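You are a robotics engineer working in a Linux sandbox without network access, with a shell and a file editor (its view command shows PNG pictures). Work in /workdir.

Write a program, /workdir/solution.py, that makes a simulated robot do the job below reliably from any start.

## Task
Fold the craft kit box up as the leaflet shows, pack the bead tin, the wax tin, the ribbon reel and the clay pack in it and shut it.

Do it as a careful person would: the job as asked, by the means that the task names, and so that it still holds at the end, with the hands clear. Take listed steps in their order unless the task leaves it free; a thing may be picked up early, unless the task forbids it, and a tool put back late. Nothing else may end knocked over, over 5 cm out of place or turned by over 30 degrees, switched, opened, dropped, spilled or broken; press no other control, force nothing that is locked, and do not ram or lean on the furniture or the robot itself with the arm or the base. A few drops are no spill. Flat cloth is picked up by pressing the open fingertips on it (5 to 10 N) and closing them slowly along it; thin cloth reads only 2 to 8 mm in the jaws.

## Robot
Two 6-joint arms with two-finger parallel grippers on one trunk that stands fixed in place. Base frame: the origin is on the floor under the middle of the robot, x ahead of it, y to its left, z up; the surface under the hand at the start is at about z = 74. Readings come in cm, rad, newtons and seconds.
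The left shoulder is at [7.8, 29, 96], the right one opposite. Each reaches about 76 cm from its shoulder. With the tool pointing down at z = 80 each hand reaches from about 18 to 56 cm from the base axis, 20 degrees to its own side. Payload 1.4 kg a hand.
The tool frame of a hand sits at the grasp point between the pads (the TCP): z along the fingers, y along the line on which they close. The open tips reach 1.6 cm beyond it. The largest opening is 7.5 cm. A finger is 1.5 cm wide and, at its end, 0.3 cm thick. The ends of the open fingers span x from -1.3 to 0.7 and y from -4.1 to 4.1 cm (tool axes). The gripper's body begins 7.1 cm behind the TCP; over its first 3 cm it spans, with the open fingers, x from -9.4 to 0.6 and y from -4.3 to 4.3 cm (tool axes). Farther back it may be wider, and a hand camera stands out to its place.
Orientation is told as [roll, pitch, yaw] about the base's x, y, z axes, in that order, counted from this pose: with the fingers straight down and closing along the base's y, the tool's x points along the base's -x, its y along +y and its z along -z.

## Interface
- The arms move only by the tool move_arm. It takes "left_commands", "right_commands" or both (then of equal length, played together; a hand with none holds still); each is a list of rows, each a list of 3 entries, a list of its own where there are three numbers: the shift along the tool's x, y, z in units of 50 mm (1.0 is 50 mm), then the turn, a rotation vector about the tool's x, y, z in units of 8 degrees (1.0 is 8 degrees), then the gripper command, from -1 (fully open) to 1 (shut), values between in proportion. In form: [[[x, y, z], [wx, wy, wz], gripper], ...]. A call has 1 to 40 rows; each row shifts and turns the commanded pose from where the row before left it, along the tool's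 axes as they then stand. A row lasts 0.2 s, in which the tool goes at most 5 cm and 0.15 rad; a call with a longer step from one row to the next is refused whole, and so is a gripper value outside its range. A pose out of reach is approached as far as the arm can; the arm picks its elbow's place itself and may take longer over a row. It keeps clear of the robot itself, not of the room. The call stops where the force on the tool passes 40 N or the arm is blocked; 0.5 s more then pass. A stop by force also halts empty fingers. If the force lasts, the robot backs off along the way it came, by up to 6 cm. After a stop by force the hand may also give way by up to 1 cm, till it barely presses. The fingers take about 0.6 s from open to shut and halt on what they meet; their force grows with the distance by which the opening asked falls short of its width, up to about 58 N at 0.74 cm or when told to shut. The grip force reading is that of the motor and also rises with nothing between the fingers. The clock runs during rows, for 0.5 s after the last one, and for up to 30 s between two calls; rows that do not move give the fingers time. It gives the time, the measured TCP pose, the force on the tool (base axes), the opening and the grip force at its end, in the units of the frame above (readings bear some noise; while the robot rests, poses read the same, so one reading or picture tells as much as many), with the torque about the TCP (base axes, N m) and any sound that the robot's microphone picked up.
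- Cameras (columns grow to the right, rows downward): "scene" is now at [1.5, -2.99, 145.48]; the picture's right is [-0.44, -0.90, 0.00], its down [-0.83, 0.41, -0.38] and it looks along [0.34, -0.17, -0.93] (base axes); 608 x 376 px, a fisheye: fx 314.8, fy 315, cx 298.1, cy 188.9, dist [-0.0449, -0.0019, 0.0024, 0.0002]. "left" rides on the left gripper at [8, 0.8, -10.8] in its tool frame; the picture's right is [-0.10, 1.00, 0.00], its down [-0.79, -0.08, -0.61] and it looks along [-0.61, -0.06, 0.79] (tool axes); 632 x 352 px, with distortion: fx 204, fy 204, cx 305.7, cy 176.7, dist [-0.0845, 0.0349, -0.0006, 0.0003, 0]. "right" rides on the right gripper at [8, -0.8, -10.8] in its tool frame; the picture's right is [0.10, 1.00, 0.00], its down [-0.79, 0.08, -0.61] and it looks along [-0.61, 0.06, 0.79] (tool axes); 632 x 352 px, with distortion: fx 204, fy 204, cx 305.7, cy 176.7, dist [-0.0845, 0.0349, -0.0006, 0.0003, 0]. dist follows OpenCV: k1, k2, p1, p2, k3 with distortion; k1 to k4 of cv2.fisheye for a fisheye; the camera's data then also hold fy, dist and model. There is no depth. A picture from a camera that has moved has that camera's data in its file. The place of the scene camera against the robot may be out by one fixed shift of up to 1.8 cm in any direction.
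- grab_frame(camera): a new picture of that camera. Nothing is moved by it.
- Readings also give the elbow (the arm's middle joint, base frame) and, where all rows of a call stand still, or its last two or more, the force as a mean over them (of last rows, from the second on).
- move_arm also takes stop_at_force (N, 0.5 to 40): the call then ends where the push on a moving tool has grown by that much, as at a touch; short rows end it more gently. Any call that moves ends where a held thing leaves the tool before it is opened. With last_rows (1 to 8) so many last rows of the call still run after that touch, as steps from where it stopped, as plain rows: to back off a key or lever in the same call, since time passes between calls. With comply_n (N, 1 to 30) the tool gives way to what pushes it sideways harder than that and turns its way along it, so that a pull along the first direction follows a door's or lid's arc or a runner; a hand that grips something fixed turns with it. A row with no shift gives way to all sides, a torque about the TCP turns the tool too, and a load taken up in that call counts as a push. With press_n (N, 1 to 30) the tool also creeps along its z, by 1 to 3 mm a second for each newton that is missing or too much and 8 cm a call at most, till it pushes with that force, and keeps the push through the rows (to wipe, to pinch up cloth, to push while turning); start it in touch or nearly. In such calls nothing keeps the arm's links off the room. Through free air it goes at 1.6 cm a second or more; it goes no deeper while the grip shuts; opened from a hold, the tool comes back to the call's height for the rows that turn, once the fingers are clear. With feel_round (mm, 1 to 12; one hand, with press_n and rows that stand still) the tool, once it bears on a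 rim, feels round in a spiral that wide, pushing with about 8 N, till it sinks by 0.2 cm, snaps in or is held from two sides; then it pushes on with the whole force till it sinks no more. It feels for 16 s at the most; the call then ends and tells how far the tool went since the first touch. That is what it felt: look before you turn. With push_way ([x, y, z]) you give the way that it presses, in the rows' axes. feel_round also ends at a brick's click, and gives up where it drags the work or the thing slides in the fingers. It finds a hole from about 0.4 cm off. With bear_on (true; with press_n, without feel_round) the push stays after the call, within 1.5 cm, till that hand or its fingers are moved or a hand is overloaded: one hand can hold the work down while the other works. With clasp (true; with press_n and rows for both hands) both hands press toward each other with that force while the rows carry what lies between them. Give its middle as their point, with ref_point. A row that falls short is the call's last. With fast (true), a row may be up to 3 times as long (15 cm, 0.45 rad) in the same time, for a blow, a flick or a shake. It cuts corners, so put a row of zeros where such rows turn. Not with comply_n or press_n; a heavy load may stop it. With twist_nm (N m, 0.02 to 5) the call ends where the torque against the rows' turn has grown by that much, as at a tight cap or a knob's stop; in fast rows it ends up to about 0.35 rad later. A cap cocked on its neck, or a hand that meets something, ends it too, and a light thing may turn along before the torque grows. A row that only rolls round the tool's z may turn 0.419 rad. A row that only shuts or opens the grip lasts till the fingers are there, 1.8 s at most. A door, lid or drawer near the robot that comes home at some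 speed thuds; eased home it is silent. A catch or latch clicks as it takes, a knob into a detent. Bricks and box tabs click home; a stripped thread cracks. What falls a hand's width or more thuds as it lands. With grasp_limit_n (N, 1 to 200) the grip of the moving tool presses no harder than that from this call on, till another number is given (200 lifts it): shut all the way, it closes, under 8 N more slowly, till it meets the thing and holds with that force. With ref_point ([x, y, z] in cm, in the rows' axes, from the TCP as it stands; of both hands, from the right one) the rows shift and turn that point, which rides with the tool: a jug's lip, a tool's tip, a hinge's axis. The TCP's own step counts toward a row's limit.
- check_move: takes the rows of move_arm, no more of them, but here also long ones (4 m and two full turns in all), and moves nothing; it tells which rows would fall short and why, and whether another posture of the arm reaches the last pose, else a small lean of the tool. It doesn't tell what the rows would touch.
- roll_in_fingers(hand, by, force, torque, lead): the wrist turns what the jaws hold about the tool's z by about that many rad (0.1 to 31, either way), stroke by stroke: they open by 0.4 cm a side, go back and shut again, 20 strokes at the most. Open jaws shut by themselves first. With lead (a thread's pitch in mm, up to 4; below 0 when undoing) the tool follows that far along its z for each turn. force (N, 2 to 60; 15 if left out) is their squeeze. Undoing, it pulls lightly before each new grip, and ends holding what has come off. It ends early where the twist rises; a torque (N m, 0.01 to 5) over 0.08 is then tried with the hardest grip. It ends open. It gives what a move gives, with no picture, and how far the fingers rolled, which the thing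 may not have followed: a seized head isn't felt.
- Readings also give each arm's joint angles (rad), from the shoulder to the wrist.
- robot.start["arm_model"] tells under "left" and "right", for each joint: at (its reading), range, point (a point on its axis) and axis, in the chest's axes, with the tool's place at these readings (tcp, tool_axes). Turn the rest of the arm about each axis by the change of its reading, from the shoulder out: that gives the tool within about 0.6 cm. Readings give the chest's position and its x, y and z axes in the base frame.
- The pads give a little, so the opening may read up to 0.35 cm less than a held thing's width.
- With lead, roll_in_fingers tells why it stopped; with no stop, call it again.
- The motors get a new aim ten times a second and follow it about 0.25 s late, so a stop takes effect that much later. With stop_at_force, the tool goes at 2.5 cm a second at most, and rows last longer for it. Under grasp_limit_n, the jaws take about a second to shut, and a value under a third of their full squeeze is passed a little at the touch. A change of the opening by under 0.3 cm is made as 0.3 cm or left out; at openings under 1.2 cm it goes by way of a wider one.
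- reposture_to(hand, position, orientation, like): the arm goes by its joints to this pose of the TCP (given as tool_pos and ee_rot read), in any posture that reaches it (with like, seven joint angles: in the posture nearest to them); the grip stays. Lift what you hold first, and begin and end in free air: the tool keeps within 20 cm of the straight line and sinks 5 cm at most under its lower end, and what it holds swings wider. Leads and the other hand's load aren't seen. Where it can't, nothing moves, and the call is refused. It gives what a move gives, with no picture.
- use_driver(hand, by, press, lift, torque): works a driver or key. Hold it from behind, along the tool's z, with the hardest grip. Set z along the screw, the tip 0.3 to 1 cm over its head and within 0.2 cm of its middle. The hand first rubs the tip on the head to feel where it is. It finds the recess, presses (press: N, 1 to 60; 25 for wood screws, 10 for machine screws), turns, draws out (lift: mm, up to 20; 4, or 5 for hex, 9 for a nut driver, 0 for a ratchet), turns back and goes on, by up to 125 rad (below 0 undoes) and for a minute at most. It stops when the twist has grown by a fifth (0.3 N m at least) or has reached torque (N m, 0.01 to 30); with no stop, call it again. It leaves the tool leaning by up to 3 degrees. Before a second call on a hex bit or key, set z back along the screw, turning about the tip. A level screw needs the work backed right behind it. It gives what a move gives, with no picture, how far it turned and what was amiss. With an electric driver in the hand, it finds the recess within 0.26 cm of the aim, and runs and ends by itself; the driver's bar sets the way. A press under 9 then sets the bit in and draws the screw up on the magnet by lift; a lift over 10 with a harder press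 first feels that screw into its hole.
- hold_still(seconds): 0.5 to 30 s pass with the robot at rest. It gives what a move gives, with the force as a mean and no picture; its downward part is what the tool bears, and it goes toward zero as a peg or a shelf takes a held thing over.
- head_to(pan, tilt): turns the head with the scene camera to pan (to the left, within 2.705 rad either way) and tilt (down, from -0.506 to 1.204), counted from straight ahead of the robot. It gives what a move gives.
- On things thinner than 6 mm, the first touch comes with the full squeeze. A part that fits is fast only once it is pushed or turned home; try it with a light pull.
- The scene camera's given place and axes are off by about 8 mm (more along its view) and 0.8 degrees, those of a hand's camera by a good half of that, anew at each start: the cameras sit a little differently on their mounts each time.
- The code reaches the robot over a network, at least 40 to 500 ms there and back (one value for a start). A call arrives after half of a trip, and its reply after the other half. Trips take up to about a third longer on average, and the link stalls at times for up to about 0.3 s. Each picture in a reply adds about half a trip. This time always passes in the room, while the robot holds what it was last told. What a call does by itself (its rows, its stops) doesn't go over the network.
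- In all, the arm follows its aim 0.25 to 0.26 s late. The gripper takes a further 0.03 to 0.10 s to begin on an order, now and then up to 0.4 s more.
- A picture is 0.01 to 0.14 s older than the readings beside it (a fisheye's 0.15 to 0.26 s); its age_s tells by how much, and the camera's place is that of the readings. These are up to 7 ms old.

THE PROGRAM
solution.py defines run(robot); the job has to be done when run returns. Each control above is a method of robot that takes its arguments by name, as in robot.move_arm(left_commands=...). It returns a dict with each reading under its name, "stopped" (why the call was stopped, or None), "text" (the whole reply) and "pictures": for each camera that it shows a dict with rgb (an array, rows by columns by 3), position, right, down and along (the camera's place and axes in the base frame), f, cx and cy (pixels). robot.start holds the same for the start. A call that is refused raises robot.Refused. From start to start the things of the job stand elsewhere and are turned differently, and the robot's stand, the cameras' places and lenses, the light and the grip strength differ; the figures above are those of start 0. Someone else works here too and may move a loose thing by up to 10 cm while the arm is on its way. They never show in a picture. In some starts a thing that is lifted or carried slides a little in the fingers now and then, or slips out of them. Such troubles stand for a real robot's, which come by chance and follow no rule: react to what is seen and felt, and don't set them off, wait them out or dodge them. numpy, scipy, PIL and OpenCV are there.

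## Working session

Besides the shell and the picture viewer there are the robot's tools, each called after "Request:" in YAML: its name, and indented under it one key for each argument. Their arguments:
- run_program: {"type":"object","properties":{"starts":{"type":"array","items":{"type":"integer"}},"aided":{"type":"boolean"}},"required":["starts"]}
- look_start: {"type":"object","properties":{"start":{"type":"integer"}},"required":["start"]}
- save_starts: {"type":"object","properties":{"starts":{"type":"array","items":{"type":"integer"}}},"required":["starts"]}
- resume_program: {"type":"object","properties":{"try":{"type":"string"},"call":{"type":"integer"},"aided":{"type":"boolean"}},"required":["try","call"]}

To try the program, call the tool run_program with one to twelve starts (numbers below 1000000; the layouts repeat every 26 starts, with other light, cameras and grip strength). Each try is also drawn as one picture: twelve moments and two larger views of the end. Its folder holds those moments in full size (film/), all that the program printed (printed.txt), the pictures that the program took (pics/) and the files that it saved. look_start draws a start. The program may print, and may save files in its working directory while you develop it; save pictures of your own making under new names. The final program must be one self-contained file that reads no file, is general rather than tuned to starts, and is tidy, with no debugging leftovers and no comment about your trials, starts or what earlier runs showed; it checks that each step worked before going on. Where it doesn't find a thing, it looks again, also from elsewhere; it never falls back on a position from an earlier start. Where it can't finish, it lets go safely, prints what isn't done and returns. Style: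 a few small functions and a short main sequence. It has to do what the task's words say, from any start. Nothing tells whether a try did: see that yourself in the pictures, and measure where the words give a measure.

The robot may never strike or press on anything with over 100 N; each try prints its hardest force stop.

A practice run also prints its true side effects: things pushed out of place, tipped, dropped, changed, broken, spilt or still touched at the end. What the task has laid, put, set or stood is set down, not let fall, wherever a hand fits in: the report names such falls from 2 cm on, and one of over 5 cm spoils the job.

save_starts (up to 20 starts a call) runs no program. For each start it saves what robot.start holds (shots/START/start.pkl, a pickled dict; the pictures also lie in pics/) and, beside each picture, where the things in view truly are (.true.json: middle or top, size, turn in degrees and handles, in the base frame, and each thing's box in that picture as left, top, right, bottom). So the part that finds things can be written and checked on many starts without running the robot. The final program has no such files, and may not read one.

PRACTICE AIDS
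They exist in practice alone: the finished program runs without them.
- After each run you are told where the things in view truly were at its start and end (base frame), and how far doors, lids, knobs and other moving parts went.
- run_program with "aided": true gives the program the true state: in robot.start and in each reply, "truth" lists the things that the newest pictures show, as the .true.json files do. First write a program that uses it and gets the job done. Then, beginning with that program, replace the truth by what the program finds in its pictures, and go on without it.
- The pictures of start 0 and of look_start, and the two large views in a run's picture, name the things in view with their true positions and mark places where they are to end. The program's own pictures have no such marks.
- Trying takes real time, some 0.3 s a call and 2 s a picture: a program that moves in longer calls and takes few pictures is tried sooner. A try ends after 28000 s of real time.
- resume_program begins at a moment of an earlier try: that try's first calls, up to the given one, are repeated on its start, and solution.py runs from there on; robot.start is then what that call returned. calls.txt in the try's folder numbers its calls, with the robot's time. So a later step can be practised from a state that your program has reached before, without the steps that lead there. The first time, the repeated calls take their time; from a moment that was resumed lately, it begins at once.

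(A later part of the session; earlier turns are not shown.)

```bash
cd /workdir && cat dev/p4_planning.py
```

```text
# ---------------------------------------------------------------- the room and the planner

# How far each point of the box's rim may lie beyond the table's edge.
OVERHANG = 2.5 + np.maximum(-7.65 - EDGES[0][::SPARSE, 0], 0)
# The lower rim of a supply in the jaws, from their ends, and places round the box where it can be lifted over the wall.
LOAD = turn(2, np.arange(0, 360, 45)) @ vec(2.9, 0, -0.5)
GATES = [(u, v, 4.3) for u, v in across([(-14, 4), (-2, 14.5), (-1, 18.5)])]


def square(half, z):
    return np.array([(s * half, t * half, z) for s, t in ((1, 1), (1, -1), (-1, -1), (-1, 1))])


def put(place, points):
    return points @ turn(2, place[2]).T + vec(*place[:2], 0)


def within(place, points):
    return (points - vec(*place[:2], TABLE)) @ turn(2, place[2])


def find_tray(view, ranges=((25, 75), (-42, 20), (0, 89))):
    """The tray is a grey square with the brighter and yellower table all round it."""
    ring = lambda half: np.array([a + (b - a) * t for a, b in zip(square(half, TABLE + 0.5), np.roll(square(half, TABLE + 0.5), 1, 0))
                                  for t in np.arange(0, 1, 0.2)])
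    light = np.log(cv2.GaussianBlur(view.rgb, (0, 0), 0.7) + 25) @ np.float32([3, 0, -1])
    size = int(31 * view.picture['f'] / np.linalg.norm(view.eye - vec(*np.mean(ranges, 1)[:2], TABLE))) | 1
    dark = np.minimum(cv2.morphologyEx(light, cv2.MORPH_BLACKHAT, np.ones((size, size))), 1) - 0.5
    place, contrast = locate([(view, dark * view.unhidden())], ring(9.3), ring(11.7), ranges, (1.5, 1.5, 9))
    return place if contrast > 0.45 else None


def find_leaflet(views, blank):
    """The leaflet leans back and bears rows of pink drawings."""
    face = lambda spots: np.array([(0.45 * up - 9.65, left, TABLE + 0.89 * up) for left, up in spots])
    drawings = [*product((-15.6, -5.2, 5.2, 15.6), (14.5, 23)), *product((-12, -9, 9, 12), (4, 7))]
    paper = [*product((-20.3, -10.4, 0, 10.4, 20.3), (14.5, 23)), *product((-19, -4, 0, 4, 19), (3, 8)), *product((-15.6, -5.2, 5.2, 15.6), (10.2, 19))]
    layers = [(view, np.maximum(view.pinkness(white=-1), -0.5) * view.unhidden(blank.rim())) for view in views]
    beside = lambda poses: (np.abs((blank.rim()[::2] - poses[:, None]) @ turn(2, poses[:, 2]))[..., :2] > (8, 19.5)).any(-1).all(-1)
    place, contrast = locate(layers, face(drawings), face(paper), [(5, 70), (40, 70), (-30, 70)], (2, 2, 5), beside)
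    return place if contrast > 0.3 else None


def find_table(view, blank):
    """How far the bright table is seen to go from the blank towards the robot."""
    points = blank.origin + turn(2, np.arange(100, 281, 5))[:, None, :, 0] * np.arange(8, 40, 0.5)[:, None]
    light, seen = view.sample(points, view.maps[..., 1]), view.clear(points.reshape(-1, 3)).reshape(len(points), -1)
    bright = (light > np.percentile(light[seen], 50) - 0.33) & seen
    return points[np.arange(len(points)), np.maximum(np.cumprod(bright, 1).sum(1) - 4, 0)]


class Room:
    """What the hands and the box have to keep clear of, and the part of the table that is sure to be there."""

    def __init__(self, tray, leaflet, table):
        self.tray, self.leaflet, self.heap = tray, leaflet, 2.2
        corners = put(tray, square(10.5, 0))
        known = np.vstack([corners, put(leaflet, square(1, 0) * (9.6, 21, 0)), table])
        hull = ConvexHull(np.vstack([known, known + turn(2, leaflet[2]) @ vec(20, 0, 0)])[:, :2])
        self.table, self.wall = hull.equations, min(corners[:, 1].min() - 3, -39)

    def clearance(self, points, tray=True):
        """How far points are from where they must not be."""
        x, y, z = np.moveaxis(points, -1, 0)
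        mount = np.hypot(np.maximum(x - MOUNT[0], 0), np.maximum(np.abs(z - MOUNT[1] + 4) - 4, 0)) - 2.2
        a, b, c = np.moveaxis(within(self.leaflet, points), -1, 0)
        leaflet = np.max([0.89 * (-9.65 - a) + 0.45 * c, a - 11, np.abs(b) - 21, c - 26.5], 0) - 2.5
        a, b, c = np.moveaxis(np.abs(within(self.tray, points)), -1, 0)
        supplies = np.max([a - 10.5, b - 10.5, c - self.heap], 0) - 1
        return np.min([mount, leaflet, y - self.wall] + [supplies] * tray, 0)

    def crowding(self, rim):
        return np.maximum(-self.clearance(rim).min(-1), 0)

    def strain(self, rim):
        """How badly a box with this rim is placed: too near to something, or far over the table's edge."""
        beyond = (rim[..., :2] @ self.table[:, :2].T + self.table[:, 2]).max(-1)
        return 1.5 * self.crowding(rim) + np.where(rim[..., 2] < TABLE + 1, beyond - OVERHANG, 0).max(-1, initial=0)


def carried(way, box, goal):
    return way._replace(at=goal.world(box.local(way.at)), R=goal.R @ box.R.T @ way.R, force=goal.R @ box.R.T @ way.force)


class Plan(namedtuple('Plan', 'cost arm ways notes balls')):
    """One hand's ways for a box at the origin."""

    def at(self, box):
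        return [carried(way, Box(0, 0, 0), Box(box.x, box.y, box.yaw)) for way in self.ways]

    def crowded(self, balls=None):
        """The plan made dearer for coming near to the other arm, which has these balls or else waits."""
        cost = self.waiting()[0] if balls is None else 15 * max(2.5 - apart(self.balls, balls), 0)
        return self._replace(cost=self.cost + cost)

    def waiting(self):
        """What it costs for the other hand to wait at home or high above it, and the better of these."""
        other = self.arm.rig.other(self.arm)
        return min(((cost + 15 * max(2.5 - apart(self.balls, arm_balls(other.side, other.solve(way), OPEN)), 0), way)
                    for cost, way in ((0, other.home), (5, lifted(other.home, 38)))), key=lambda option: option[0])


def cheapest(plans):
    return min(plans, key=lambda plan: plan.cost)


class Moves:
    """The alternatives for one hand's part in a step: (cost, ways, notes) for a box at the origin.

    avoid tells how far points are from what the hand must not touch; abreast ways are played along with the other hand's."""

    def __init__(self, options, avoid=None, tray=True, sides=(1, -1), abreast=False):
        costs, self.ways, self.notes = zip(*options)
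        self.at, self.R, self.off, self.width, self.force = (np.array([[way[i] for way in ways] for ways in self.ways]) for i in range(5))
        balls = hand_balls(self.at - apply(self.R, self.off), self.R, self.width)
        low = (balls[..., 2] - HAND[:, 3] - TABLE)[..., HAND[:, 3] > 0.9].min((1, 2))
        self.costs, self.tray, self.sides, self.abreast = costs + 15 * np.maximum(1.5 - low, 0), tray, sides, abreast
        if avoid:
            self.costs += 30 * np.maximum(0.5 - (avoid(balls) - HAND[:, 3]).min((1, 2)), 0)

    def reach(self, arm, places, ways=slice(None)):
        """The joint angles and aims for each place of the box and each alternative, and the cost with the joints' ranges."""
        R, shift = turn(2, places[:, 2])[:, None, None], places[:, None, None] * (1, 1, 0)
        at, R, off, force = apply(R, self.at[:, ways]) + shift, R @ self.R[:, ways], self.off[:, ways], apply(R, self.force[:, ways])
        q, aim = loaded(arm.side, at, R, off, force) if self.force.any() else [inverse(arm.side, at - apply(R, off), R)] * 2
        spare, stretched = np.minimum(slack(q), slack(aim)).min(2), np.maximum(0.85 - q[..., 2].min(2), 0)
        barred = (spare < 0.02) | (arm.side not in self.sides)
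        return q, aim, self.costs + 200 * np.maximum(0.2 - spare, 0) + 50 * stretched + arm.distrust(q) + 1000 * barred

    def estimate(self, arm, places):
        """Roughly the least cost at each of many places, going only by how the shoulder sees the box."""
        x, y = (places[:, :2] - (6, 30 * arm.side)).T
        seen, index = np.unique(np.round([np.hypot(x, y) / 3, (places[:, 2] - np.degrees(np.arctan2(y, x))) / 15]), axis=1, return_inverse=True)
        ahead = np.stack([6 + 3 * seen[0], np.full_like(seen[0], 30 * arm.side), 15 * seen[1]], -1)
        return np.concatenate([self.reach(arm, part, slice(1, None, 2))[2].min(1) for part in np.array_split(ahead, 8) if len(part)])[index.ravel()]

    def plans(self, arm, boxes, room, count=6):
        """The best few for an arm in this room, if the box is at any of these places."""
        q, aim, costs = self.reach(arm, np.array([(box.x, box.y, box.yaw) for box in boxes]))
        likely = np.argsort(costs.max(0))[:10 * count]
        balls = arm_balls(arm.side, np.concatenate([aim, q])[:, likely], self.width[likely])
        lead = np.linalg.norm(balls[:len(boxes), ..., FINGER_BALL, :] - balls[len(boxes):, ..., FINGER_BALL, :], axis=-1).max((0, 2))
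        costs = costs.max(0)[likely] + 20 * np.maximum((RADII - room.clearance(balls, self.tray)).max((0, 2, 3)), 0) + 10 * np.maximum(lead - LEAD, 0)
        return [Plan(costs[i], arm, self.ways[likely[i]], self.notes[likely[i]], balls[:, i]) for i in np.argsort(costs)[:count]]

    def best(self, arms, boxes, room):
        return cheapest(plan.crowded() for arm in arms for plan in self.plans(arm, boxes, room))


def share_out(rig, room, box, parts, helper=None):
    """The cheapest plans for one hand's parts of a step, after that for the other hand's help if any, and their cost."""
    options = []
    for arm in rig.arms:
        ranked = [part.plans(arm, [box], room) for part in parts]
        for aid in helper.plans(rig.other(arm), [box], room) if helper else [None]:
            beside = aid and (aid.balls if helper.abreast else aid.balls[:, -1:])
            plans = [aid] * bool(aid) + [cheapest(plan.crowded(beside) for plan in choice) for choice in ranked]
            options.append((sum(plan.cost for plan in plans), plans))
    return min(options, key=lambda option: option[0])


def blend(a, b, t):
    return a.moved(a.x + (b.x - a.x) * t, a.y + (b.y - a.y) * t, a.yaw + (b.yaw - a.yaw) * t)


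def upright(box):
    return [s for s, side in SIDES.items() if box.angles[side] > 60]


def places(room, box, shapes=()):
    """Places to which the box could be slid, and what that costs; shapes are what it is to be folded into there."""
    turns = np.arange(-180, 181, 10) if upright(box) else np.zeros(1)
    grid = np.array(list(product(np.arange(19, 59, 3.0), np.arange(-9, 34, 3.0), box.yaw + turns)))
    now = vec(box.x, box.y, box.yaw)
    costs = np.linalg.norm((grid - now) * (0.25, 0.25, 0.08), axis=1)
    costs += 6 + 99 * (costs < 0.6) + np.maximum(np.abs(grid[:, 2] - box.yaw) - 100, 0) / 8
    for t, shape in [(1, shape) for shape in (box, *shapes)] + [(t, box) for t in np.arange(0.1, 0.9, 0.11)]:
        there = now + (grid - now) * t
        rims = shape.moved().rim() @ turn(2, -there[:, 2]) + there[:, None] * (1, 1, 0)
        costs += 20 * (room.strain(rims) if t == 1 else np.maximum(room.crowding(rims) - room.crowding(box.rim()), 0))
        grid, costs = grid[costs < 60], costs[costs < 60]
    return grid, costs


def pose(pitch=0, roll=0, yaw=0, heading=0):
    """The turn of a tool that points down, is spun by yaw, then rolled and pitched forward along a heading."""
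    return turn(2, heading) @ turn(1, -pitch) @ turn(0, roll) @ turn(2, yaw)


def lifted(way, z):
    return way._replace(at=vec(*way.at[:2], max(way.at[2], TABLE + z)), force=np.zeros(3))


def raised(way, rise):
    return way._replace(at=way.at + rise * Z)


def wall_grip(box, s, u, pitch, flip, roll, push, tilts):
    """Ways from above a side wall to a pinch on it, on through the tilts that the box may then be given, and to pushing it down."""
    R, leaning = turn(0, -s * roll) @ pose(pitch, yaw=flip), box.folded(**{SIDES[s]: 90 - roll})
    top, at = box.on(SIDES[s], u, s * 13.45), leaning.on(SIDES[s], u, s * 10.95)
    return [box.way(top + 3.5 * R[:, 2], R, 4), box.way(top - R[:, 2], R, 4), box.way(at, R, 3),
            *(box.folded(tilt).way(at, R, 0) for tilt in (box.tilt, *tilts)), box.way(at, R, 0, (0, 0, -push))]


def wall_grips(box, sides, spots=(-2, 2), rolls=(5,), push=0, courses=((0, ()),), shapes=(), pitches=range(-45, 46, 15)):
    """courses are (cost, tilts); the hand keeps clear of the rest of the box, also of these shapes that it is folded into meanwhile."""
    options = [(cost + abs(pitch) / 10 + abs(roll - 5) / 5, wall_grip(box, s, u, pitch, flip, roll, push, tilts), (s, 87 - roll, tilts))
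               for s, u, flip, pitch, roll, (cost, tilts) in product(sides, spots, (0, 180), pitches, rolls, courses)]
    panels = [panel for panel in PANELS if 'side' not in panel and ('ear' not in panel or box.angles[panel] > 30)]
    return Moves(options, lambda balls: np.hstack([box.distance(balls[:, :4], panels)] + [shape.distance(balls[:, -1:], panels) - 0.8 for shape in shapes]))


def handles(box):
    """Ways to get hold of the box in order to slide it: pinching a side that stands, or else pressing on the flat blank."""
    if upright(box):
        return wall_grips(box, upright(box))
    return Moves([(pitch / 10, [box.way(vec(u, 0, z), pose(pitch, heading=heading), 6, (0, 0, -push)) for z, push in ((8, 0), (1.2, 0), (0.3, 9))], None)
                  for u, heading, pitch in product((-2.5, 2.5, 18), range(-180, 180, 20), (0, 15, 30))])


class Job:
    """The robot with what it knows of the box and the room."""

    def __init__(self, robot):
        self.rig = Rig(robot)
        self.sight, self.overfolds = Sight(self.rig), Counter()
        self.room = self.first_view = self.posture = None

    @property
    def box(self):
        return self.sight.box

    def survey(self):
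        """Finds the blank, the tray and the leaflet."""
        self.rig.call('head_to', pan=0.8, tilt=1.0)
        views = [self.sight.view('left'), self.sight.view('scene')]
        for pan, out in ((0.15, 28), (0.3, 22), (0.0, 31)):
            for arm in self.rig.arms:
                arm.anchor()
                arm.go(lifted(arm.way, 20), arm.home._replace(at=vec(29, out * arm.side, TABLE + 24)), step=3)
            self.rig.call('head_to', pan=pan, tilt=1.1)
            scene = self.sight.view('scene')
            views.append(self.sight.view('left'))
            if self.sight.update([scene, views[-1]]) and (tray := find_tray(scene)) is not None:
                views = [view.correct(self.sight.errors[CAMERAS[view.camera]]) for view in views + [scene]]
                if (leaflet := find_leaflet(views, self.box)) is not None:
                    self.room, self.first_view = Room(tray, leaflet, find_table(scene, self.box)), scene
                    return
        raise Failed('the blank, the tray or the leaflet was not found')

    def look(self, *arms, scene=True):
        """Brings the belief up to date; without scene, the hands' cameras will do if they find the box as expected."""
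        hands = [self.sight.view(arm.name) for arm in arms or self.busy()]
        if (scene or not self.sight.update(hands)) and not self.sight.update(hands + [self.sight.view('scene')]):
            raise Halted('the box is not seen')

    def busy(self):
        return [arm for arm in self.rig.arms if np.linalg.norm(arm.way.at - arm.home.at) > 2]

    def withdraw(self):
        """Lets go and takes the hands up and away; if they are in each other's way, to the side first."""
        for aside in (0, 3, 5, 8):
            for arm in self.busy():
                arm.anchor()
            for arm in sorted(self.busy(), key=Arm.width, reverse=True):
                with suppress(Halted):
                    arm.grip(OPEN if arm.width() > 0.7 else 4)
                    arm.go(lifted(arm.way._replace(at=arm.way.at + vec(0, aside * arm.side, 0)), 12), step=2)
            for arm in self.busy():
                with suppress(Halted):
                    self.park(arm)

    def blame(self):
        """Makes the next plans keep away from the posture last used."""
        if self.posture:
            arm, q = self.posture
            arm.failures.append(q)
            self.posture = None

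    def complete(self, what, done, work, tries):
        """Works and looks till the box is as it should be."""
        for _ in range(tries):
            try:
                if self.sight.guesses != ({},):
                    self.look()
                if done():
                    return
                before = self.box
                work()
                self.look()
                if all(abs(self.box.angles[panel] - before.angles[panel]) < 6 for panel in PANELS):
                    self.blame()
            except Halted:
                self.blame()
                self.withdraw()
                self.sight.expect(guesses=(*self.sight.guesses, *self.box.rests()), place=1.5)
        if self.sight.guesses != ({},) or not done():
            raise Failed(what)

    def travel(self, arm, goal, laden=False):
        """Takes a hand to a way by its joints, as low over the box and the room as is safe.

        A load is kept near the table up to the box, and lifted only over its wall."""
        start, fixed = arm.here(goal), self.rig.other(arm).balls()[:, None]
        back = goal._replace(at=vec(30, 20 * arm.side, TABLE), R=pose(10, heading=-20 * arm.side) @ DOWN)
        routes = [[lifted(way, z) for way in (start, *[back] * detour, goal)] for z in (0, 9, 13, 18, 24) for detour in range(1 + (z > 9))]
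        for spot, z in product(GATES * laden, (7.2, 9.5)):
            gate = goal._replace(at=self.box.world(spot))
            if slack(arm.solve(gate)) > 0.1:
                low = [way._replace(at=vec(*way.at[:2], gate.at[2])) for way in arm.ways(arm.path([start, gate], 0.25), goal)]
                routes.append([*low, lifted(gate, z), lifted(goal, z)])

        def risk(q):
            balls = arm_balls(arm.side, q, max(goal.width, arm.way.width)) + arm.shift
            near = np.maximum(RADII - np.minimum(self.room.clearance(balls), self.box.distance(balls) - 1.2 - laden), 0).max(1)
            if laden:
                load = np.array([way.at for way in arm.ways(q, goal)])[:, None] + LOAD
                near += 3 * np.maximum(1.3 - np.minimum(self.room.clearance(load) + 1, self.box.distance(load)), 0).max(1)
                near += 0.1 * (load[:, 0, 2] > TABLE + 5)
            return near.sum() + max(2.5 - apart(balls, fixed), 0) * 10 + 0.03 * len(q)

        arm.go(*arm.ways(min((arm.path([start, *route, goal]) for route in routes), key=risk), goal), step=4.5)

    def park(self, *arms):
        for arm in sorted(arms, key=lambda arm: -np.linalg.norm((arm.way.at - arm.home.at)[:2])):
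            if arm in self.busy():
                self.travel(arm, arm.home._replace(width=arm.way.width))

    def make_way(self, plan):
        """Takes the other hand to where it waits, unless it is there or higher."""
        other, way = self.rig.other(plan.arm), plan.waiting()[1]
        if np.linalg.norm(other.way.at - lifted(way, other.way.at[2] - TABLE).at) > 2:
            self.travel(other, way._replace(width=other.way.width))

    def approach(self, plan, alone=True, laden=False):
        """Brings a hand to its plan's first way and looks at the box from there; gives the ways for where the box is."""
        if alone:
            self.make_way(plan)
        self.posture = plan.arm, plan.arm.solve(plan.at(self.box)[1])
        for _ in range(3):
            before = self.box
            self.travel(plan.arm, plan.at(before)[0], laden)
            self.sight.expect(place=0.15)
            self.look(plan.arm, scene=False)
            if np.abs(self.box.rim() - before.rim()).max() < 2.5:
                break
        return plan.at(self.box)

    def take(self, plan):
        """Gets hold of the box; a side that is pinched comes to stand as the jaws do."""
        *ways, last = self.approach(plan)
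        plan.arm.go(*ways[:4], step=1.5, still=2 * (last.width == 0), grasp_limit_n=200)
        if last.width == 0:
            s, angle, _ = plan.notes
            if self.box.angles['front'] < 80:
                self.sight.expect(self.box.folded(**{SIDES[s]: angle}), **{SIDES[s]: 5})
            if plan.arm.width() > 1.5:
                raise Halted('the pinch has missed')
        if last.force.any():
            plan.arm.go(last)

    def let_go(self, arm):
        free = arm.way._replace(force=np.zeros(3))
        opened = free._replace(width=np.clip(arm.width() + 2, 3, OPEN))
        arm.go(free, opened, opened, opened, opened._replace(at=free.at - 6 * free.R[:, 2]), step=1.5)

    def slide(self, plan, goal):
        self.take(plan)
        start, held = self.box, plan.arm.way
        drag = 0.5 * np.linalg.norm(held.force) * unit(goal.origin - start.origin)
        self.sight.expect(goal, place=1.5)
        plan.arm.go(*(carried(held, start, blend(start, goal, t))._replace(force=held.force + drag) for t in np.linspace(0, 1, 9)), step=1.3)
        self.let_go(plan.arm)
        self.look()

    def first_slide(self, grips, goal):
        """What it costs to take the box to a place with one grip or else two, and the first grip with the place that it leads to."""
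        stops = [blend(self.box, goal, t) for t in (0, 0.25, 0.5, 0.75, 1)]
        grip = grips.best(self.rig.arms, stops[::2], self.room)
        if grip.cost < 60:
            return grip.cost / 2, grip, goal
        first, second = (grips.best(self.rig.arms, part, self.room) for part in (stops[:3], stops[2:]))
        return min((grip.cost / 2, grip, goal), (20 + (first.cost + second.cost) / 2, first, stops[2]), key=lambda option: option[0])

    def better_place(self, least, parts, helper, shapes, toll):
        """A grip and a place to slide the box to, such that the slide and the step together cost less than this."""
        box, grips, move = self.box, handles(self.box.moved()), None
        grid, costs = places(self.room, box, shapes)
        costs += toll(grid)
        hopes = costs + np.min([sum(part.estimate(arm, grid) for part in parts) + (helper.estimate(self.rig.other(arm), grid) if helper else 0)
                                for arm in self.rig.arms], 0) if len(grid) else costs
        for _ in range(50):
            if not len(grid) or hopes.min() > least - 2:
                break
            i = hopes.argmin()
            goal = box.moved(*grid[i])
            cost = costs[i] + share_out(self.rig, self.room, goal, parts, helper)[0]
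            if cost < least:
                effort, *first = self.first_slide(grips, goal)
                cost += effort
                if cost < least:
                    least, move = cost, first
            hopes += 0.5 * np.clip(cost - hopes[i], 0, 40) * np.exp(-np.sum(((grid - grid[i]) / (5, 5, 15)) ** 2, 1))
            hopes[i] = np.inf
        return move

    def arrange(self, *parts, helper=None, shapes=(), toll=lambda places: 0, content=8):
        """Slides the box to where these parts of a step are done best, if that is worth while; gives their plans."""
        floor = sum(part.costs.min() for part in parts + (helper,) * bool(helper))
        for attempt in range(4):
            box = self.box
            cost, plans = share_out(self.rig, self.room, box, parts, helper)
            place = vec(box.x, box.y, box.yaw)
            cost += toll(place) + 20 * max([self.room.strain(shape.moved(*place).rim()) for shape in shapes], default=0)
            least = cost - 8 * attempt
            if attempt == 3 or least < floor + content or not (move := self.better_place(least, parts, helper, shapes, toll)):
                break
            self.slide(*move)
        if cost > 180:
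            raise Failed('no place was found where the hands can reach the box')
        return plans
```

```bash
cd /workdir && cat dev/p5_1flaps.py dev/p5_4back.py dev/p6_main.py; cat dev/devlib.py dev/x3.py dev/mk.sh
```

```text
# ---------------------------------------------------------------- flaps: the sides, the lid's wings and its tuck

# The middle of each flap's crease, the heading from there to its free edge, and its length.
FLAPS = {'left side': ((0, 8.65), 90, 4.8), 'right side': ((0, -8.65), -90, 4.8),
         'left wing': ((21.3, 8.2), 90, 3.9), 'right wing': ((21.3, -8.2), -90, 3.9), 'tuck': ((26.75, 0), 0, 4.05)}
WINGS, PRESS = ('left wing', 'right wing'), 24


class Pincer:
    """Open jaws across a crease: the inner finger pins the card, the outer one works the flap."""

    def __init__(self, box, flap, shift, flip, slant):
        (u, v), heading, self.length = FLAPS[flap]
        self.box, self.flap, self.flip, self.slant, self.axes = box.folded(tilt=0), flap, flip, slant, turn(2, heading)
        self.crease = vec(u, v, 0) + shift * self.axes[:, 1]

    def way(self, behind, z, tilt, width, press=0.0, pull=0.0):
        """The inner finger is so far behind the crease, and the hand is tilted so that the outer finger rises.

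        A slanted hand is skewed, so that the finger meets the card's edge with its low corner."""
        R = self.axes @ turn(1, -tilt) @ turn(2, (90 - 6 * np.sign(self.slant)) * self.flip) @ turn(1, -self.slant)
        return self.box.way(self.crease + self.axes @ vec(-behind, 0, z), R, width, self.axes @ vec(-pull, 0, -press), finger(width, self.flip))

    def descent(self, behind, tilt, slope=None):
        """Ways down onto the card; a lid that stands up at this slope is taken down round its crease."""
        slope = 0 if 'side' in self.flap else self.box.angles['back'] if slope is None else slope
        ways = [(self.way(behind, z, tilt, OPEN), share * slope) for z, share in ((7 - slope / 12, 1), (1.3, 1), (1.3, 0.5), (1.3, 0))]
        return [way._replace(at=self.box.folded(tilt=-angle).world(self.box.local(way.at))) for way, angle in ways]

    def behind(self, arm):
        return (self.crease - self.box.local(arm.point(finger(arm.width(), self.flip)))) @ self.axes[:, 0]

    def narrowest(self, behind, tilt):
        """The tuck holds the lid shut by its spring, so it must not be folded much beyond a right angle."""
        return (self.flap == 'tuck') * ((behind - 0.7) * np.cos(np.radians(tilt)) + 4 * np.sin(np.radians(tilt)))


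def pincers(box, flap):
    options = []
    for notes in product((0, -2, 2, -4, 4)[:3 if 'wing' in flap else 5], (1, -1), range(-20, 41, 10)):
        pincer, near = Pincer(box, flap, *notes), 6.5 - FLAPS[flap][2]
        ways = [pincer.descent(near, -2)[0], pincer.way(near, 0.3, -2, OPEN, PRESS), pincer.way(near, 0.3, 40, 6, PRESS, 3),
                pincer.way(4.8, 0.3, 38, 2, PRESS)]
        options.append((abs(notes[0]) + abs(notes[2]) * 0.35, ways, notes))
    standing = [panel for panel in WALLS if 'side' not in flap and panel not in (flap, 'lid', 'back') and box.angles[panel] > 30]
    lid_down = box.folded(back=0, tilt=max(box.tilt, box.angles['back']))
    return Moves(options, standing and (lambda balls: lid_down.distance(balls[:, 1:], standing) - 0.8 * (flap == 'tuck')))


def catch(arm, pincer, angle, squeeze=16, top=40, gap=1.0, pull=4):
    """Squeezes the edge of a low flap towards its crease and tilts the hand, so that the flap comes up with it."""
    way, length, a = pincer.way, pincer.length, np.radians(angle)
    behind = min(OPEN - gap - length * np.cos(a), length + 0.3)
    arm.go(*pincer.descent(behind, -2.3), way(behind, 0.3, -2.3, OPEN, PRESS), step=1.3, grasp_limit_n=200)
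    arm.go(arm.way._replace(width=OPEN - gap - 1.6), step=9, still=3, grasp_limit_n=squeeze)
    behind, reach, ways = pincer.behind(arm), np.clip(arm.width() - length * np.cos(a), 0.5, 5), []
    for tilt in np.linspace(0, top, 5)[1:]:
        t, least = np.radians(tilt), pincer.narrowest(behind, tilt)
        width = max(reach * np.cos(t) + np.sqrt(max(length ** 2 - (length * np.sin(a) + reach * np.sin(t)) ** 2, 0)), least)
        ways.append(way(behind, 0.3, tilt, width, PRESS, pull)._replace(width=max(width - 1.2, least)))
    arm.go(*ways, step=0.5)
    least = pincer.narrowest(behind, 35)
    arm.go(way(behind, 0.3, 35, max(least, 1.8), PRESS, pull)._replace(width=least), step=0.6, still=3)
    release(arm, pincer, behind, PRESS / 2)


def overfold(arm, pincer):
    """Folds a standing flap far over, since it springs back by two fifths; a wing is laid right down."""
    way, behind, flat = pincer.way, 4.9, 'wing' in pincer.flap
    press = 20 if flat else PRESS
    arm.go(*pincer.descent(behind, 15), way(behind, 0.3, 16, OPEN, press), step=1.3, grasp_limit_n=200 if flat else 18)
    if flat:
        level = way(behind, 0.3, 0, 2.5, press)
        arm.go(way(behind, 0.3, 28, 5.5, press), way(behind, 0.3, 28, 3.6, press), way(behind, 0.3, 20, 2.6, press),
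               level._replace(at=level.at + level.R @ (TIP - level.off), off=TIP), way(behind, 0.3, 25, 2.6, 0.7 * press), step=0.5)
    else:
        arm.go(way(behind, 0.3, 35, 5, press), way(behind, 0.3, 35, 2.5, press)._replace(width=0), step=0.6, still=3)
    release(arm, pincer, behind, 0.7 * press)


def release(arm, pincer, behind, press):
    """Lets a flap spring back slowly; let go at once, it would swing past its rest."""
    way, width = pincer.way, max(arm.width(), 2.6)
    arm.go(way(behind, 0.3, 28, width, press), step=1.5, grasp_limit_n=200)
    arm.go(*(way(behind, 0.3, tilt, max(wider, width), press) for tilt, wider in ((28, 4.6), (22, 6), (20, OPEN))), step=0.3)
    arm.go(way(behind, 1, 20, OPEN), *pincer.descent(behind, 10, 30)[2::-1], step=2)


def raise_flap(job, flap, least):
    """Folds a flap up till it stays at this angle."""
    def work():
        plan, = job.arrange(pincers(job.box.moved(), flap), shapes=[job.box.folded(0, back=0)] * ('side' not in flap))
        job.approach(plan)
        pincer, angle = Pincer(job.box, flap, *plan.notes), job.box.angles[flap]
        guesses = [{**rest, flap: a} for rest in job.box.rests() for a in range(0, 100, 15)]
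        job.sight.expect(guesses=guesses, place=0.5, tilt=3 * ('side' not in flap), back=3 * ('side' not in flap), **{flap: 9})
        if angle < 50:
            catch(plan.arm, pincer, max(angle, 0))
        else:
            overfold(plan.arm, pincer)
            job.overfolds[flap] += 1

    job.complete(f'the {flap} is not up', lambda: job.box.angles[flap] >= least - 4 * job.overfolds[flap], work, 20)


def raise_flaps(job, flaps, least):
    for flap in sorted(flaps, key=lambda flap: share_out(job.rig, job.room, job.box, [pincers(job.box.moved(), flap)])[0]):
        raise_flap(job, flap, least)


def fold_lid_flaps(job):
    """The wings are checked again after the tuck, since the hand works close by them."""
    raise_flaps(job, WINGS, 90)
    raise_flap(job, 'tuck', 38)
    for wing in WINGS:
        job.park(*job.rig.arms)
        job.sight.expect(guesses=[{}, {wing: 45}, {wing: 70}], **{wing: 6})
        raise_flap(job, wing, 88)


# ---------------------------------------------------------------- the back

def tip(job, courses, outcomes):
    """Pinches a side and tips the box about the crease of its back wall, while the lid stays on the table."""
    grips = wall_grips(job.box.moved(), SIDES, (-3, 0, 3), (0,), courses=courses, pitches=np.arange(-45, 61, 7.5))
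    plan, = job.arrange(grips, shapes=[job.box.folded(0)])
    job.take(plan)
    box, grip = job.box, plan.arm.way
    job.sight.expect(guesses=outcomes, place=1.2, tilt=6, back=6)
    plan.arm.go(*(carried(grip, box, box.folded(tilt))._replace(force=-3 * Z) for tilt in plan.notes[2]))
    job.let_go(plan.arm)


def crease_back(job):
    """The back is folded to a right angle, or nearly so where the hand has no room for that."""
    courses = [(2 * (88 - top), (10, 20, 30, 45, 60, top - 8, top, 60, top - 48)) for top in (88, 80, 72)]
    outcomes = [dict(tilt=0, back=0), dict(tilt=0, back=28), dict(tilt=32, back=0)]
    job.complete('the back wall is not creased', lambda: job.box.tilt + job.box.angles['back'] > 15, lambda: tip(job, courses, outcomes), 4)


def set_down(job):
    job.complete('the box is not on its base', lambda: job.box.tilt < 8, lambda: tip(job, [(0, (20, 10, 0))], job.box.rests()[::-1]), 4)


def run(robot):
    job = Job(robot)
    try:
        job.survey()
        raise_flaps(job, SIDES.values(), 86)
        fold_ears(job)
        fold_front(job)
        crease_back(job)
        fold_lid_flaps(job)
        set_down(job)
        pack_supplies(job)
        shut_lid(job)
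    except (Failed, Halted) as trouble:
        print(f'The job is not done: {trouble}; the steps after that were left out.')
        if job.room:
            job.withdraw()


import pickle, time, functools
LOG = open('log.txt', 'w'); CALLS = open('moves.txt', 'w'); T = {}; SHOTS = []; G = type('G', (), dict(n=0, moved=0, job=None, old={}, old2={}, pics=[], t0=time.time()))
def say(*a): print(*[round(float(x), 1) if isinstance(x, (float, np.floating)) else x for x in a], file=LOG, flush=True)
def note_truth(r):
    for t in r.get('truth', []): T[t['name']] = dict(t, when=G.n)
_call = Rig.call
def dev_call(s, control, **a):
    r = _call(s, control, **a); note_truth(r); G.n += 1; G.moved = G.n
    for arm in getattr(s, 'arms', ()):
        if arm.name + '_commands' in a:
            (p, R), (p0, R0) = arm.reading(), arm.aim
            print(G.n, arm.name[0], 'rows', len(a[arm.name + '_commands']), 't%.1f' % r['time_s'], 'at', fmt(arm.point(arm.way.off)), 'miss', fmt(arm.point(arm.way.off) - arm.way.at), 'lead', fmt(p0 - p), '%.0f deg' % np.degrees(Rotation.from_matrix(R.T @ R0).magnitude()),
                  'want', fmt(arm.way.force, 0), 'F', fmt(arm.read('ft_force'), 0), 'w%.1f/%.1f' % (arm.width(), arm.way.width), 'g%.0f' % arm.read('grip_force'), state(G.old2), file=CALLS, flush=True)
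    if hasattr(s, 'arms') and G.job and G.job.room and control == 'move_arm':
        d = apart(*[x.balls()[0] for x in s.arms])
        if d < 0.5: say('   APART', G.n, d)
    if r['stopped']: say('   STOP', G.n, r['stopped'][:120])
    for l in r['text'].lower().split('\n'):
        if any(x in l for x in ('sound', 'heard', 'click', 'thud', 'micro', 'short', 'reach', 'body')) and l[:40] != (r['stopped'] or '').lower()[:40]: say('   TEXT', G.n, l[:170])
    return r
Rig.call = dev_call
def dev_picture(s, camera):
    x = s.robot.grab_frame(camera=camera); note_truth(x); G.n = getattr(G, 'n', 0) + 1; return x['pictures'][camera]
Rig.picture = dev_picture
def fmt(v, p=1): return ','.join('%.*f' % (p, x) for x in v)
def state(old=G.old):
    if 'craft kit box' not in T: return ''
    b = true_box(T); new = {k: round(v) for k, v in b.angles.items() if abs(v - old.get(k, 0)) >= 1.5}; old.update(new)
    return '[%.1f %.1f y%d%s] ' % (b.x, b.y, b.yaw, ' t%d' % b.tilt if b.tilt else '') + ' '.join('%s%d' % (SHORT[k], v) for k, v in new.items())
def log(arm, tag=''):
    b, w = G.job.box.folded(tilt=0), arm.way
    say('  %s %s at %s err %s F %s w%.1f |' % (tag, arm.name[0], fmt(b.local(arm.point(w.off))), fmt((arm.point(w.off) - w.at) @ b.R), fmt(arm.read('ft_force') @ b.R, 0), arm.width()), state())
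def raw(b): return (b.x, b.y, b.yaw, b.angles, b.tilt)
_update = Sight.update
def dev_update(s, views):
    pre = (raw(s.box), s.errors.copy(), s.doubt.copy()); guesses = s.guesses; ok = _update(s, views); n = len(SHOTS)
    SHOTS.append(dict(views=[(v.camera, v.picture, v.pivots, v.turns, v.balls) for v in views], pre=pre, guesses=guesses, T=dict(T), ok=ok, box=raw(s.box), errors=s.errors, cp=snapshot(G.job)))
    for v in views: cv2.imwrite('look%03d%s.jpg' % (n, v.camera[0]), draw(s.box, v, 1))
    if 'craft kit box' in T:
        b = true_box(T); bad = {SHORT[k]: '%d/%d' % (s.box.angles[k], v) for k, v in b.angles.items() if abs(s.box.angles[k] - v) > (6 if 'ear' not in k or v > 0 else 15) and any(NAMES.get(m[14:], m[14:]) == k and t['when'] >= G.moved for m, t in T.items())}
        off = vec(s.box.x - b.x, s.box.y - b.y, (s.box.yaw - b.yaw + 180) % 360 - 180, s.box.tilt - b.tilt)
        if not ok or bad or abs(off[2:]).max() > 4 or abs(off[:2]).max() > 2.2: say('   look', n, ''.join(v.camera[0] for v in views), ok, fmt(off), bad)
    elif not ok: say('   look', n, ''.join(v.camera[0] for v in views), ok)
    return ok
Sight.update = dev_update
_arrange = Job.arrange
def dev_arrange(s, *a, **k):
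    t = time.time(); plans = _arrange(s, *a, **k); t = time.time() - t
    if max(p.cost for p in plans) > 15 or len(plans) > 1: say('   plans', *['%s%.0f:%s' % (p.arm.name[0], p.cost, str(p.notes).replace(' ', '')[:34]) for p in plans])
    return plans
Job.arrange = dev_arrange
_slide = Job.slide
def dev_slide(s, plan, goal):
    b = s.box; _slide(s, plan, goal); say('   slide %s%.0f' % (plan.arm.name[0], plan.cost), *[fmt((x.x, x.y, x.yaw), 0) for x in (b, goal, s.box)])
Job.slide = dev_slide
_look = Job.look
def dev_look(s, *a, **k):
    _look(s, *a, **k)
    if getattr(G, 'tag', None): say(G.tag, 'c%d t%d' % (G.n, s.rig.reply['time_s']), '#%d' % (len(SHOTS) - 1), state() or ' '.join('%s%d' % (SHORT[n], x) for n, x in s.box.angles.items() if abs(x) > 2)); G.tag = None
Job.look = dev_look
def traced(name):
    f = globals()[name]
    def g(*a, **k):
        r = f(*a, **k); G.tag = (getattr(G, 'tag', None) or '') + ' ' + name; return r
    globals()[name] = g
_withdraw = Job.withdraw
def dev_withdraw(s):
    import sys; say('   HALTED c%d' % G.n, str(sys.exc_info()[1])[:20]); _withdraw(s)
Job.withdraw = dev_withdraw
_blame = Job.blame
def dev_blame(s):
    if s.posture: say('   blame', s.posture[0].name[0], fmt(s.posture[1]))
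    _blame(s)
Job.blame = dev_blame
def dump(): pickle.dump(SHOTS, open('shots.pkl', 'wb'))
def snapshot(job):
    s = job.sight
    return dict(n=G.n, box=raw(job.box), errors=s.errors, doubt=s.doubt, fingers={k: list(v) for k, v in s.fingers.items()}, room=job.room and job.room.__dict__, T=dict(T))
def first_view(job): v = job.first_view; return (v.camera, v.picture, v.pivots, v.turns, v.balls)
def checkpoint(job, name):
    pickle.dump(dict(snapshot(job), stage=name, first=first_view(job)), open('cp_%s.pkl' % name, 'wb'))
    say('== %s c%d t%d real %d' % (name, G.n, job.rig.reply['time_s'], time.time() - G.t0))
def begin(robot, cp=None):
    job = G.job = Job(robot); note_truth(robot.start)
    if cp is None:
        job.survey(); say('room', job.room.tray, job.room.leaflet, state())
    else:
        import base64; c = pickle.loads(base64.b64decode(cp[min(cp, key=lambda t: abs(t - robot.start['time_s']))])); s = job.sight; s.box, s.errors, s.doubt, s.fingers = Box(*c['box']), c['errors'], c['doubt'], c['fingers']
        job.room = Room.__new__(Room); job.room.__dict__ = c['room']; T.update({k: v for k, v in c['T'].items() if k not in T}); G.n = c['n']; G.stage = c.get('stage'); job.first_view = c.get('first') and View(*c['first'])
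        for arm in job.rig.arms:
            e = s.errors[CAMERAS[arm.name]]; arm.offsets, arm.shift = np.radians(e[:6]), e[6:]; arm.anchor()
    return job
def guarded(f):
    def run(robot):
        try: f(robot)
        except (Failed, Halted) as e: say('FAILED', e)
        finally:
            if G.job and getattr(G, 'quiet', True): G.job.rig.picture('scene'); say('last', state())
            dump(); say('end real %d' % (time.time() - G.t0))
    return run
import sys
for n in ('catch', 'overfold', 'lock', 'tip', 'seat_tabs'): traced(n)
_rf, _ti = raise_front, tuck_in
def raise_front(job, *a): _rf(job, *a); say(' raised c%d' % G.n, '#%d' % (len(SHOTS) - 1), fmt((job.box.x, job.box.y, job.box.yaw)), fmt([job.box.angles[k] for k in CHAIN], 0), state())
def tuck_in(job, *a): say(' swung c%d' % G.n, state()); _ti(job, *a); say(' tucked c%d' % G.n, '#%d' % (len(SHOTS) - 1), fmt((job.box.x, job.box.y, job.box.yaw)), state())
_pe = push_ear
def push_ear(job, ear, plan, guesses):
    t = ' %s %s' % (SHORT[ear], 'press' if plan.ways[0].width else 'sweep'); G.tag = None
    ap = job.approach
    def approach(*a, **k):
        w = ap(*a, **k); G.tag = t; return w
    job.approach = approach
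    try: _pe(job, ear, plan, guesses)
    finally: del job.approach
def item(name):
    t = T.get(name)
    return '' if not t else 'true %s y%d' % (fmt(t['centre']), t.get('yaw', 0) % 180)
_sg = Packer.sighted
def local(name): return fmt(true_box(T).local(vec(*T[name]['centre']))) if name in T else ''
def sg(s, view, supply, span):
    was = supply in s.packed; ok = _sg(s, view, supply, span); b = s.spot(supply); t = T.get(supply.name)
    if view not in G.pics: G.pics.append(view); cv2.imwrite('seek%03d%s.jpg' % (G.n, view.camera[0]), view.picture['rgb'][..., ::-1]); SHOTS.append(dict(seek=G.n, view=(view.camera, view.picture, view.pivots, view.turns, view.balls), errors=s.job.sight.errors, T=dict(T), tray=s.job.room.tray, box=raw(s.job.box)))
    if supply in s.packed:
        p = s.packed[supply]; key = local(supply.name); old = G.lies.get(supply.name)
        if span == 0: say('   close', ok, fmt((p.x, p.y))); G.lies.pop(supply.name, None)
        elif view.camera == 'scene' and (old is None or not ok or np.hypot(p.x - old[0], p.y - old[1]) > 0.6): say('   lies', supply.name[:4], ok, fmt((p.x, p.y)), key); G.lies[supply.name] = p.x, p.y
    elif not ok or t and np.hypot(b.x - t['centre'][0], b.y - t['centre'][1]) > 2.2: say('   sighted', G.n, view.camera, supply.name, span, ok, fmt((b.x, b.y, b.yaw)), item(supply.name))
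    return ok
G.lies = {}
Packer.sighted = sg
_pu, _ld, _dt, _nu, _de = Packer.pick_up, Packer.lay_down, Packer.draw_tray, Packer.nudge, Arm.descend
def de(s, goal):
    r = _de(s, goal); G.desc = 'dz%.1f F%.0f' % (r, s.read('ft_force')[2]); return r
Arm.descend = de
def pu(s, supply, plan):
    r = G.desc = None
    try: r = _pu(s, supply, plan); return r
    finally: say(' pick c%d' % G.n, supply.name, '%s%.0f' % (plan.arm.name[0], plan.cost), fmt(plan.notes), bool(r), 'w%.1f' % plan.arm.width(), G.desc)
def ld(s, supply, plan, *a):
    R = plan.ways[2].R
    try: _ld(s, supply, plan, *a)
    finally: say(' lay c%d' % G.n, supply.name, '%s%.0f' % (plan.arm.name[0], plan.cost), fmt(plan.notes[:2], 2), 'h%.0f' % np.degrees(np.arctan2(-R[1, 0], -R[0, 0])), supply in s.packed, G.desc)
def nu(s, supply): say(' NUDGE c%d' % G.n, supply.name); _nu(s, supply)
Packer.nudge = nu
def dt(s, spot): a = s.shift; _dt(s, spot); say(' draw c%d' % G.n, s.job.room.tray, s.shift, item('supplies tray'))
Packer.pick_up, Packer.lay_down, Packer.draw_tray = pu, ld, dt
def pack_all(job):
    pack_supplies(job)
    if 'craft kit box' in T:
        for arm in job.rig.arms: job.park(arm)
        job.rig.picture('scene'); b = true_box(T); say('   items', *[fmt(b.local(vec(*T[x.name]['centre']))) for x in SUPPLIES if x.name in T])
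def shut(job):
    cp = job.complete
    def complete(what, done, work, tries):
        def w(): work(); G.tag = ' shut'
        def d(): r = done(); say('   seen %.1f+%.1f' % (job.box.angles['back'], job.box.angles['lid'])); return r
        cp(what, d, w, tries)
    job.complete = complete; shut_lid(job)
STEPS = dict(sides=lambda job: raise_flaps(job, SIDES.values(), 86), ears=fold_ears, front=fold_front, back=crease_back,
             tuck=fold_lid_flaps, down=set_down, pack=pack_all, shut=shut)
@guarded
def run(robot):
    job = begin(robot, CP); names = list(STEPS)
    for n in names[names.index(G.stage) + 1 if CP else 0:]: STEPS[n](job); checkpoint(job, n)
#!/bin/bash
# mk.sh exp.py [checkpoint.pkl ...]
cd /workdir/dev; cat p[0-5]_*.py truth.py devlib.py > ../solution.py; x=$1; shift; cd /workdir
python3 - "$@" >> solution.py <<'PY'
import sys, base64, pickle, os
cps = {}
for f in sys.argv[1:]:
    d = open(f, 'rb').read(); n = pickle.loads(d)['n']; run = os.path.dirname(f)
    t = [float(l.split()[1]) for l in open(run + '/calls.txt') if l.split()[0] == str(n)][0]
    cps[t] = base64.b64encode(d).decode(); print('resume', os.path.basename(run), n, t, file=sys.stderr)
print('CP=%r' % (cps or None))
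PY
cat dev/$x >> solution.py; python3 -m py_compile solution.py
```

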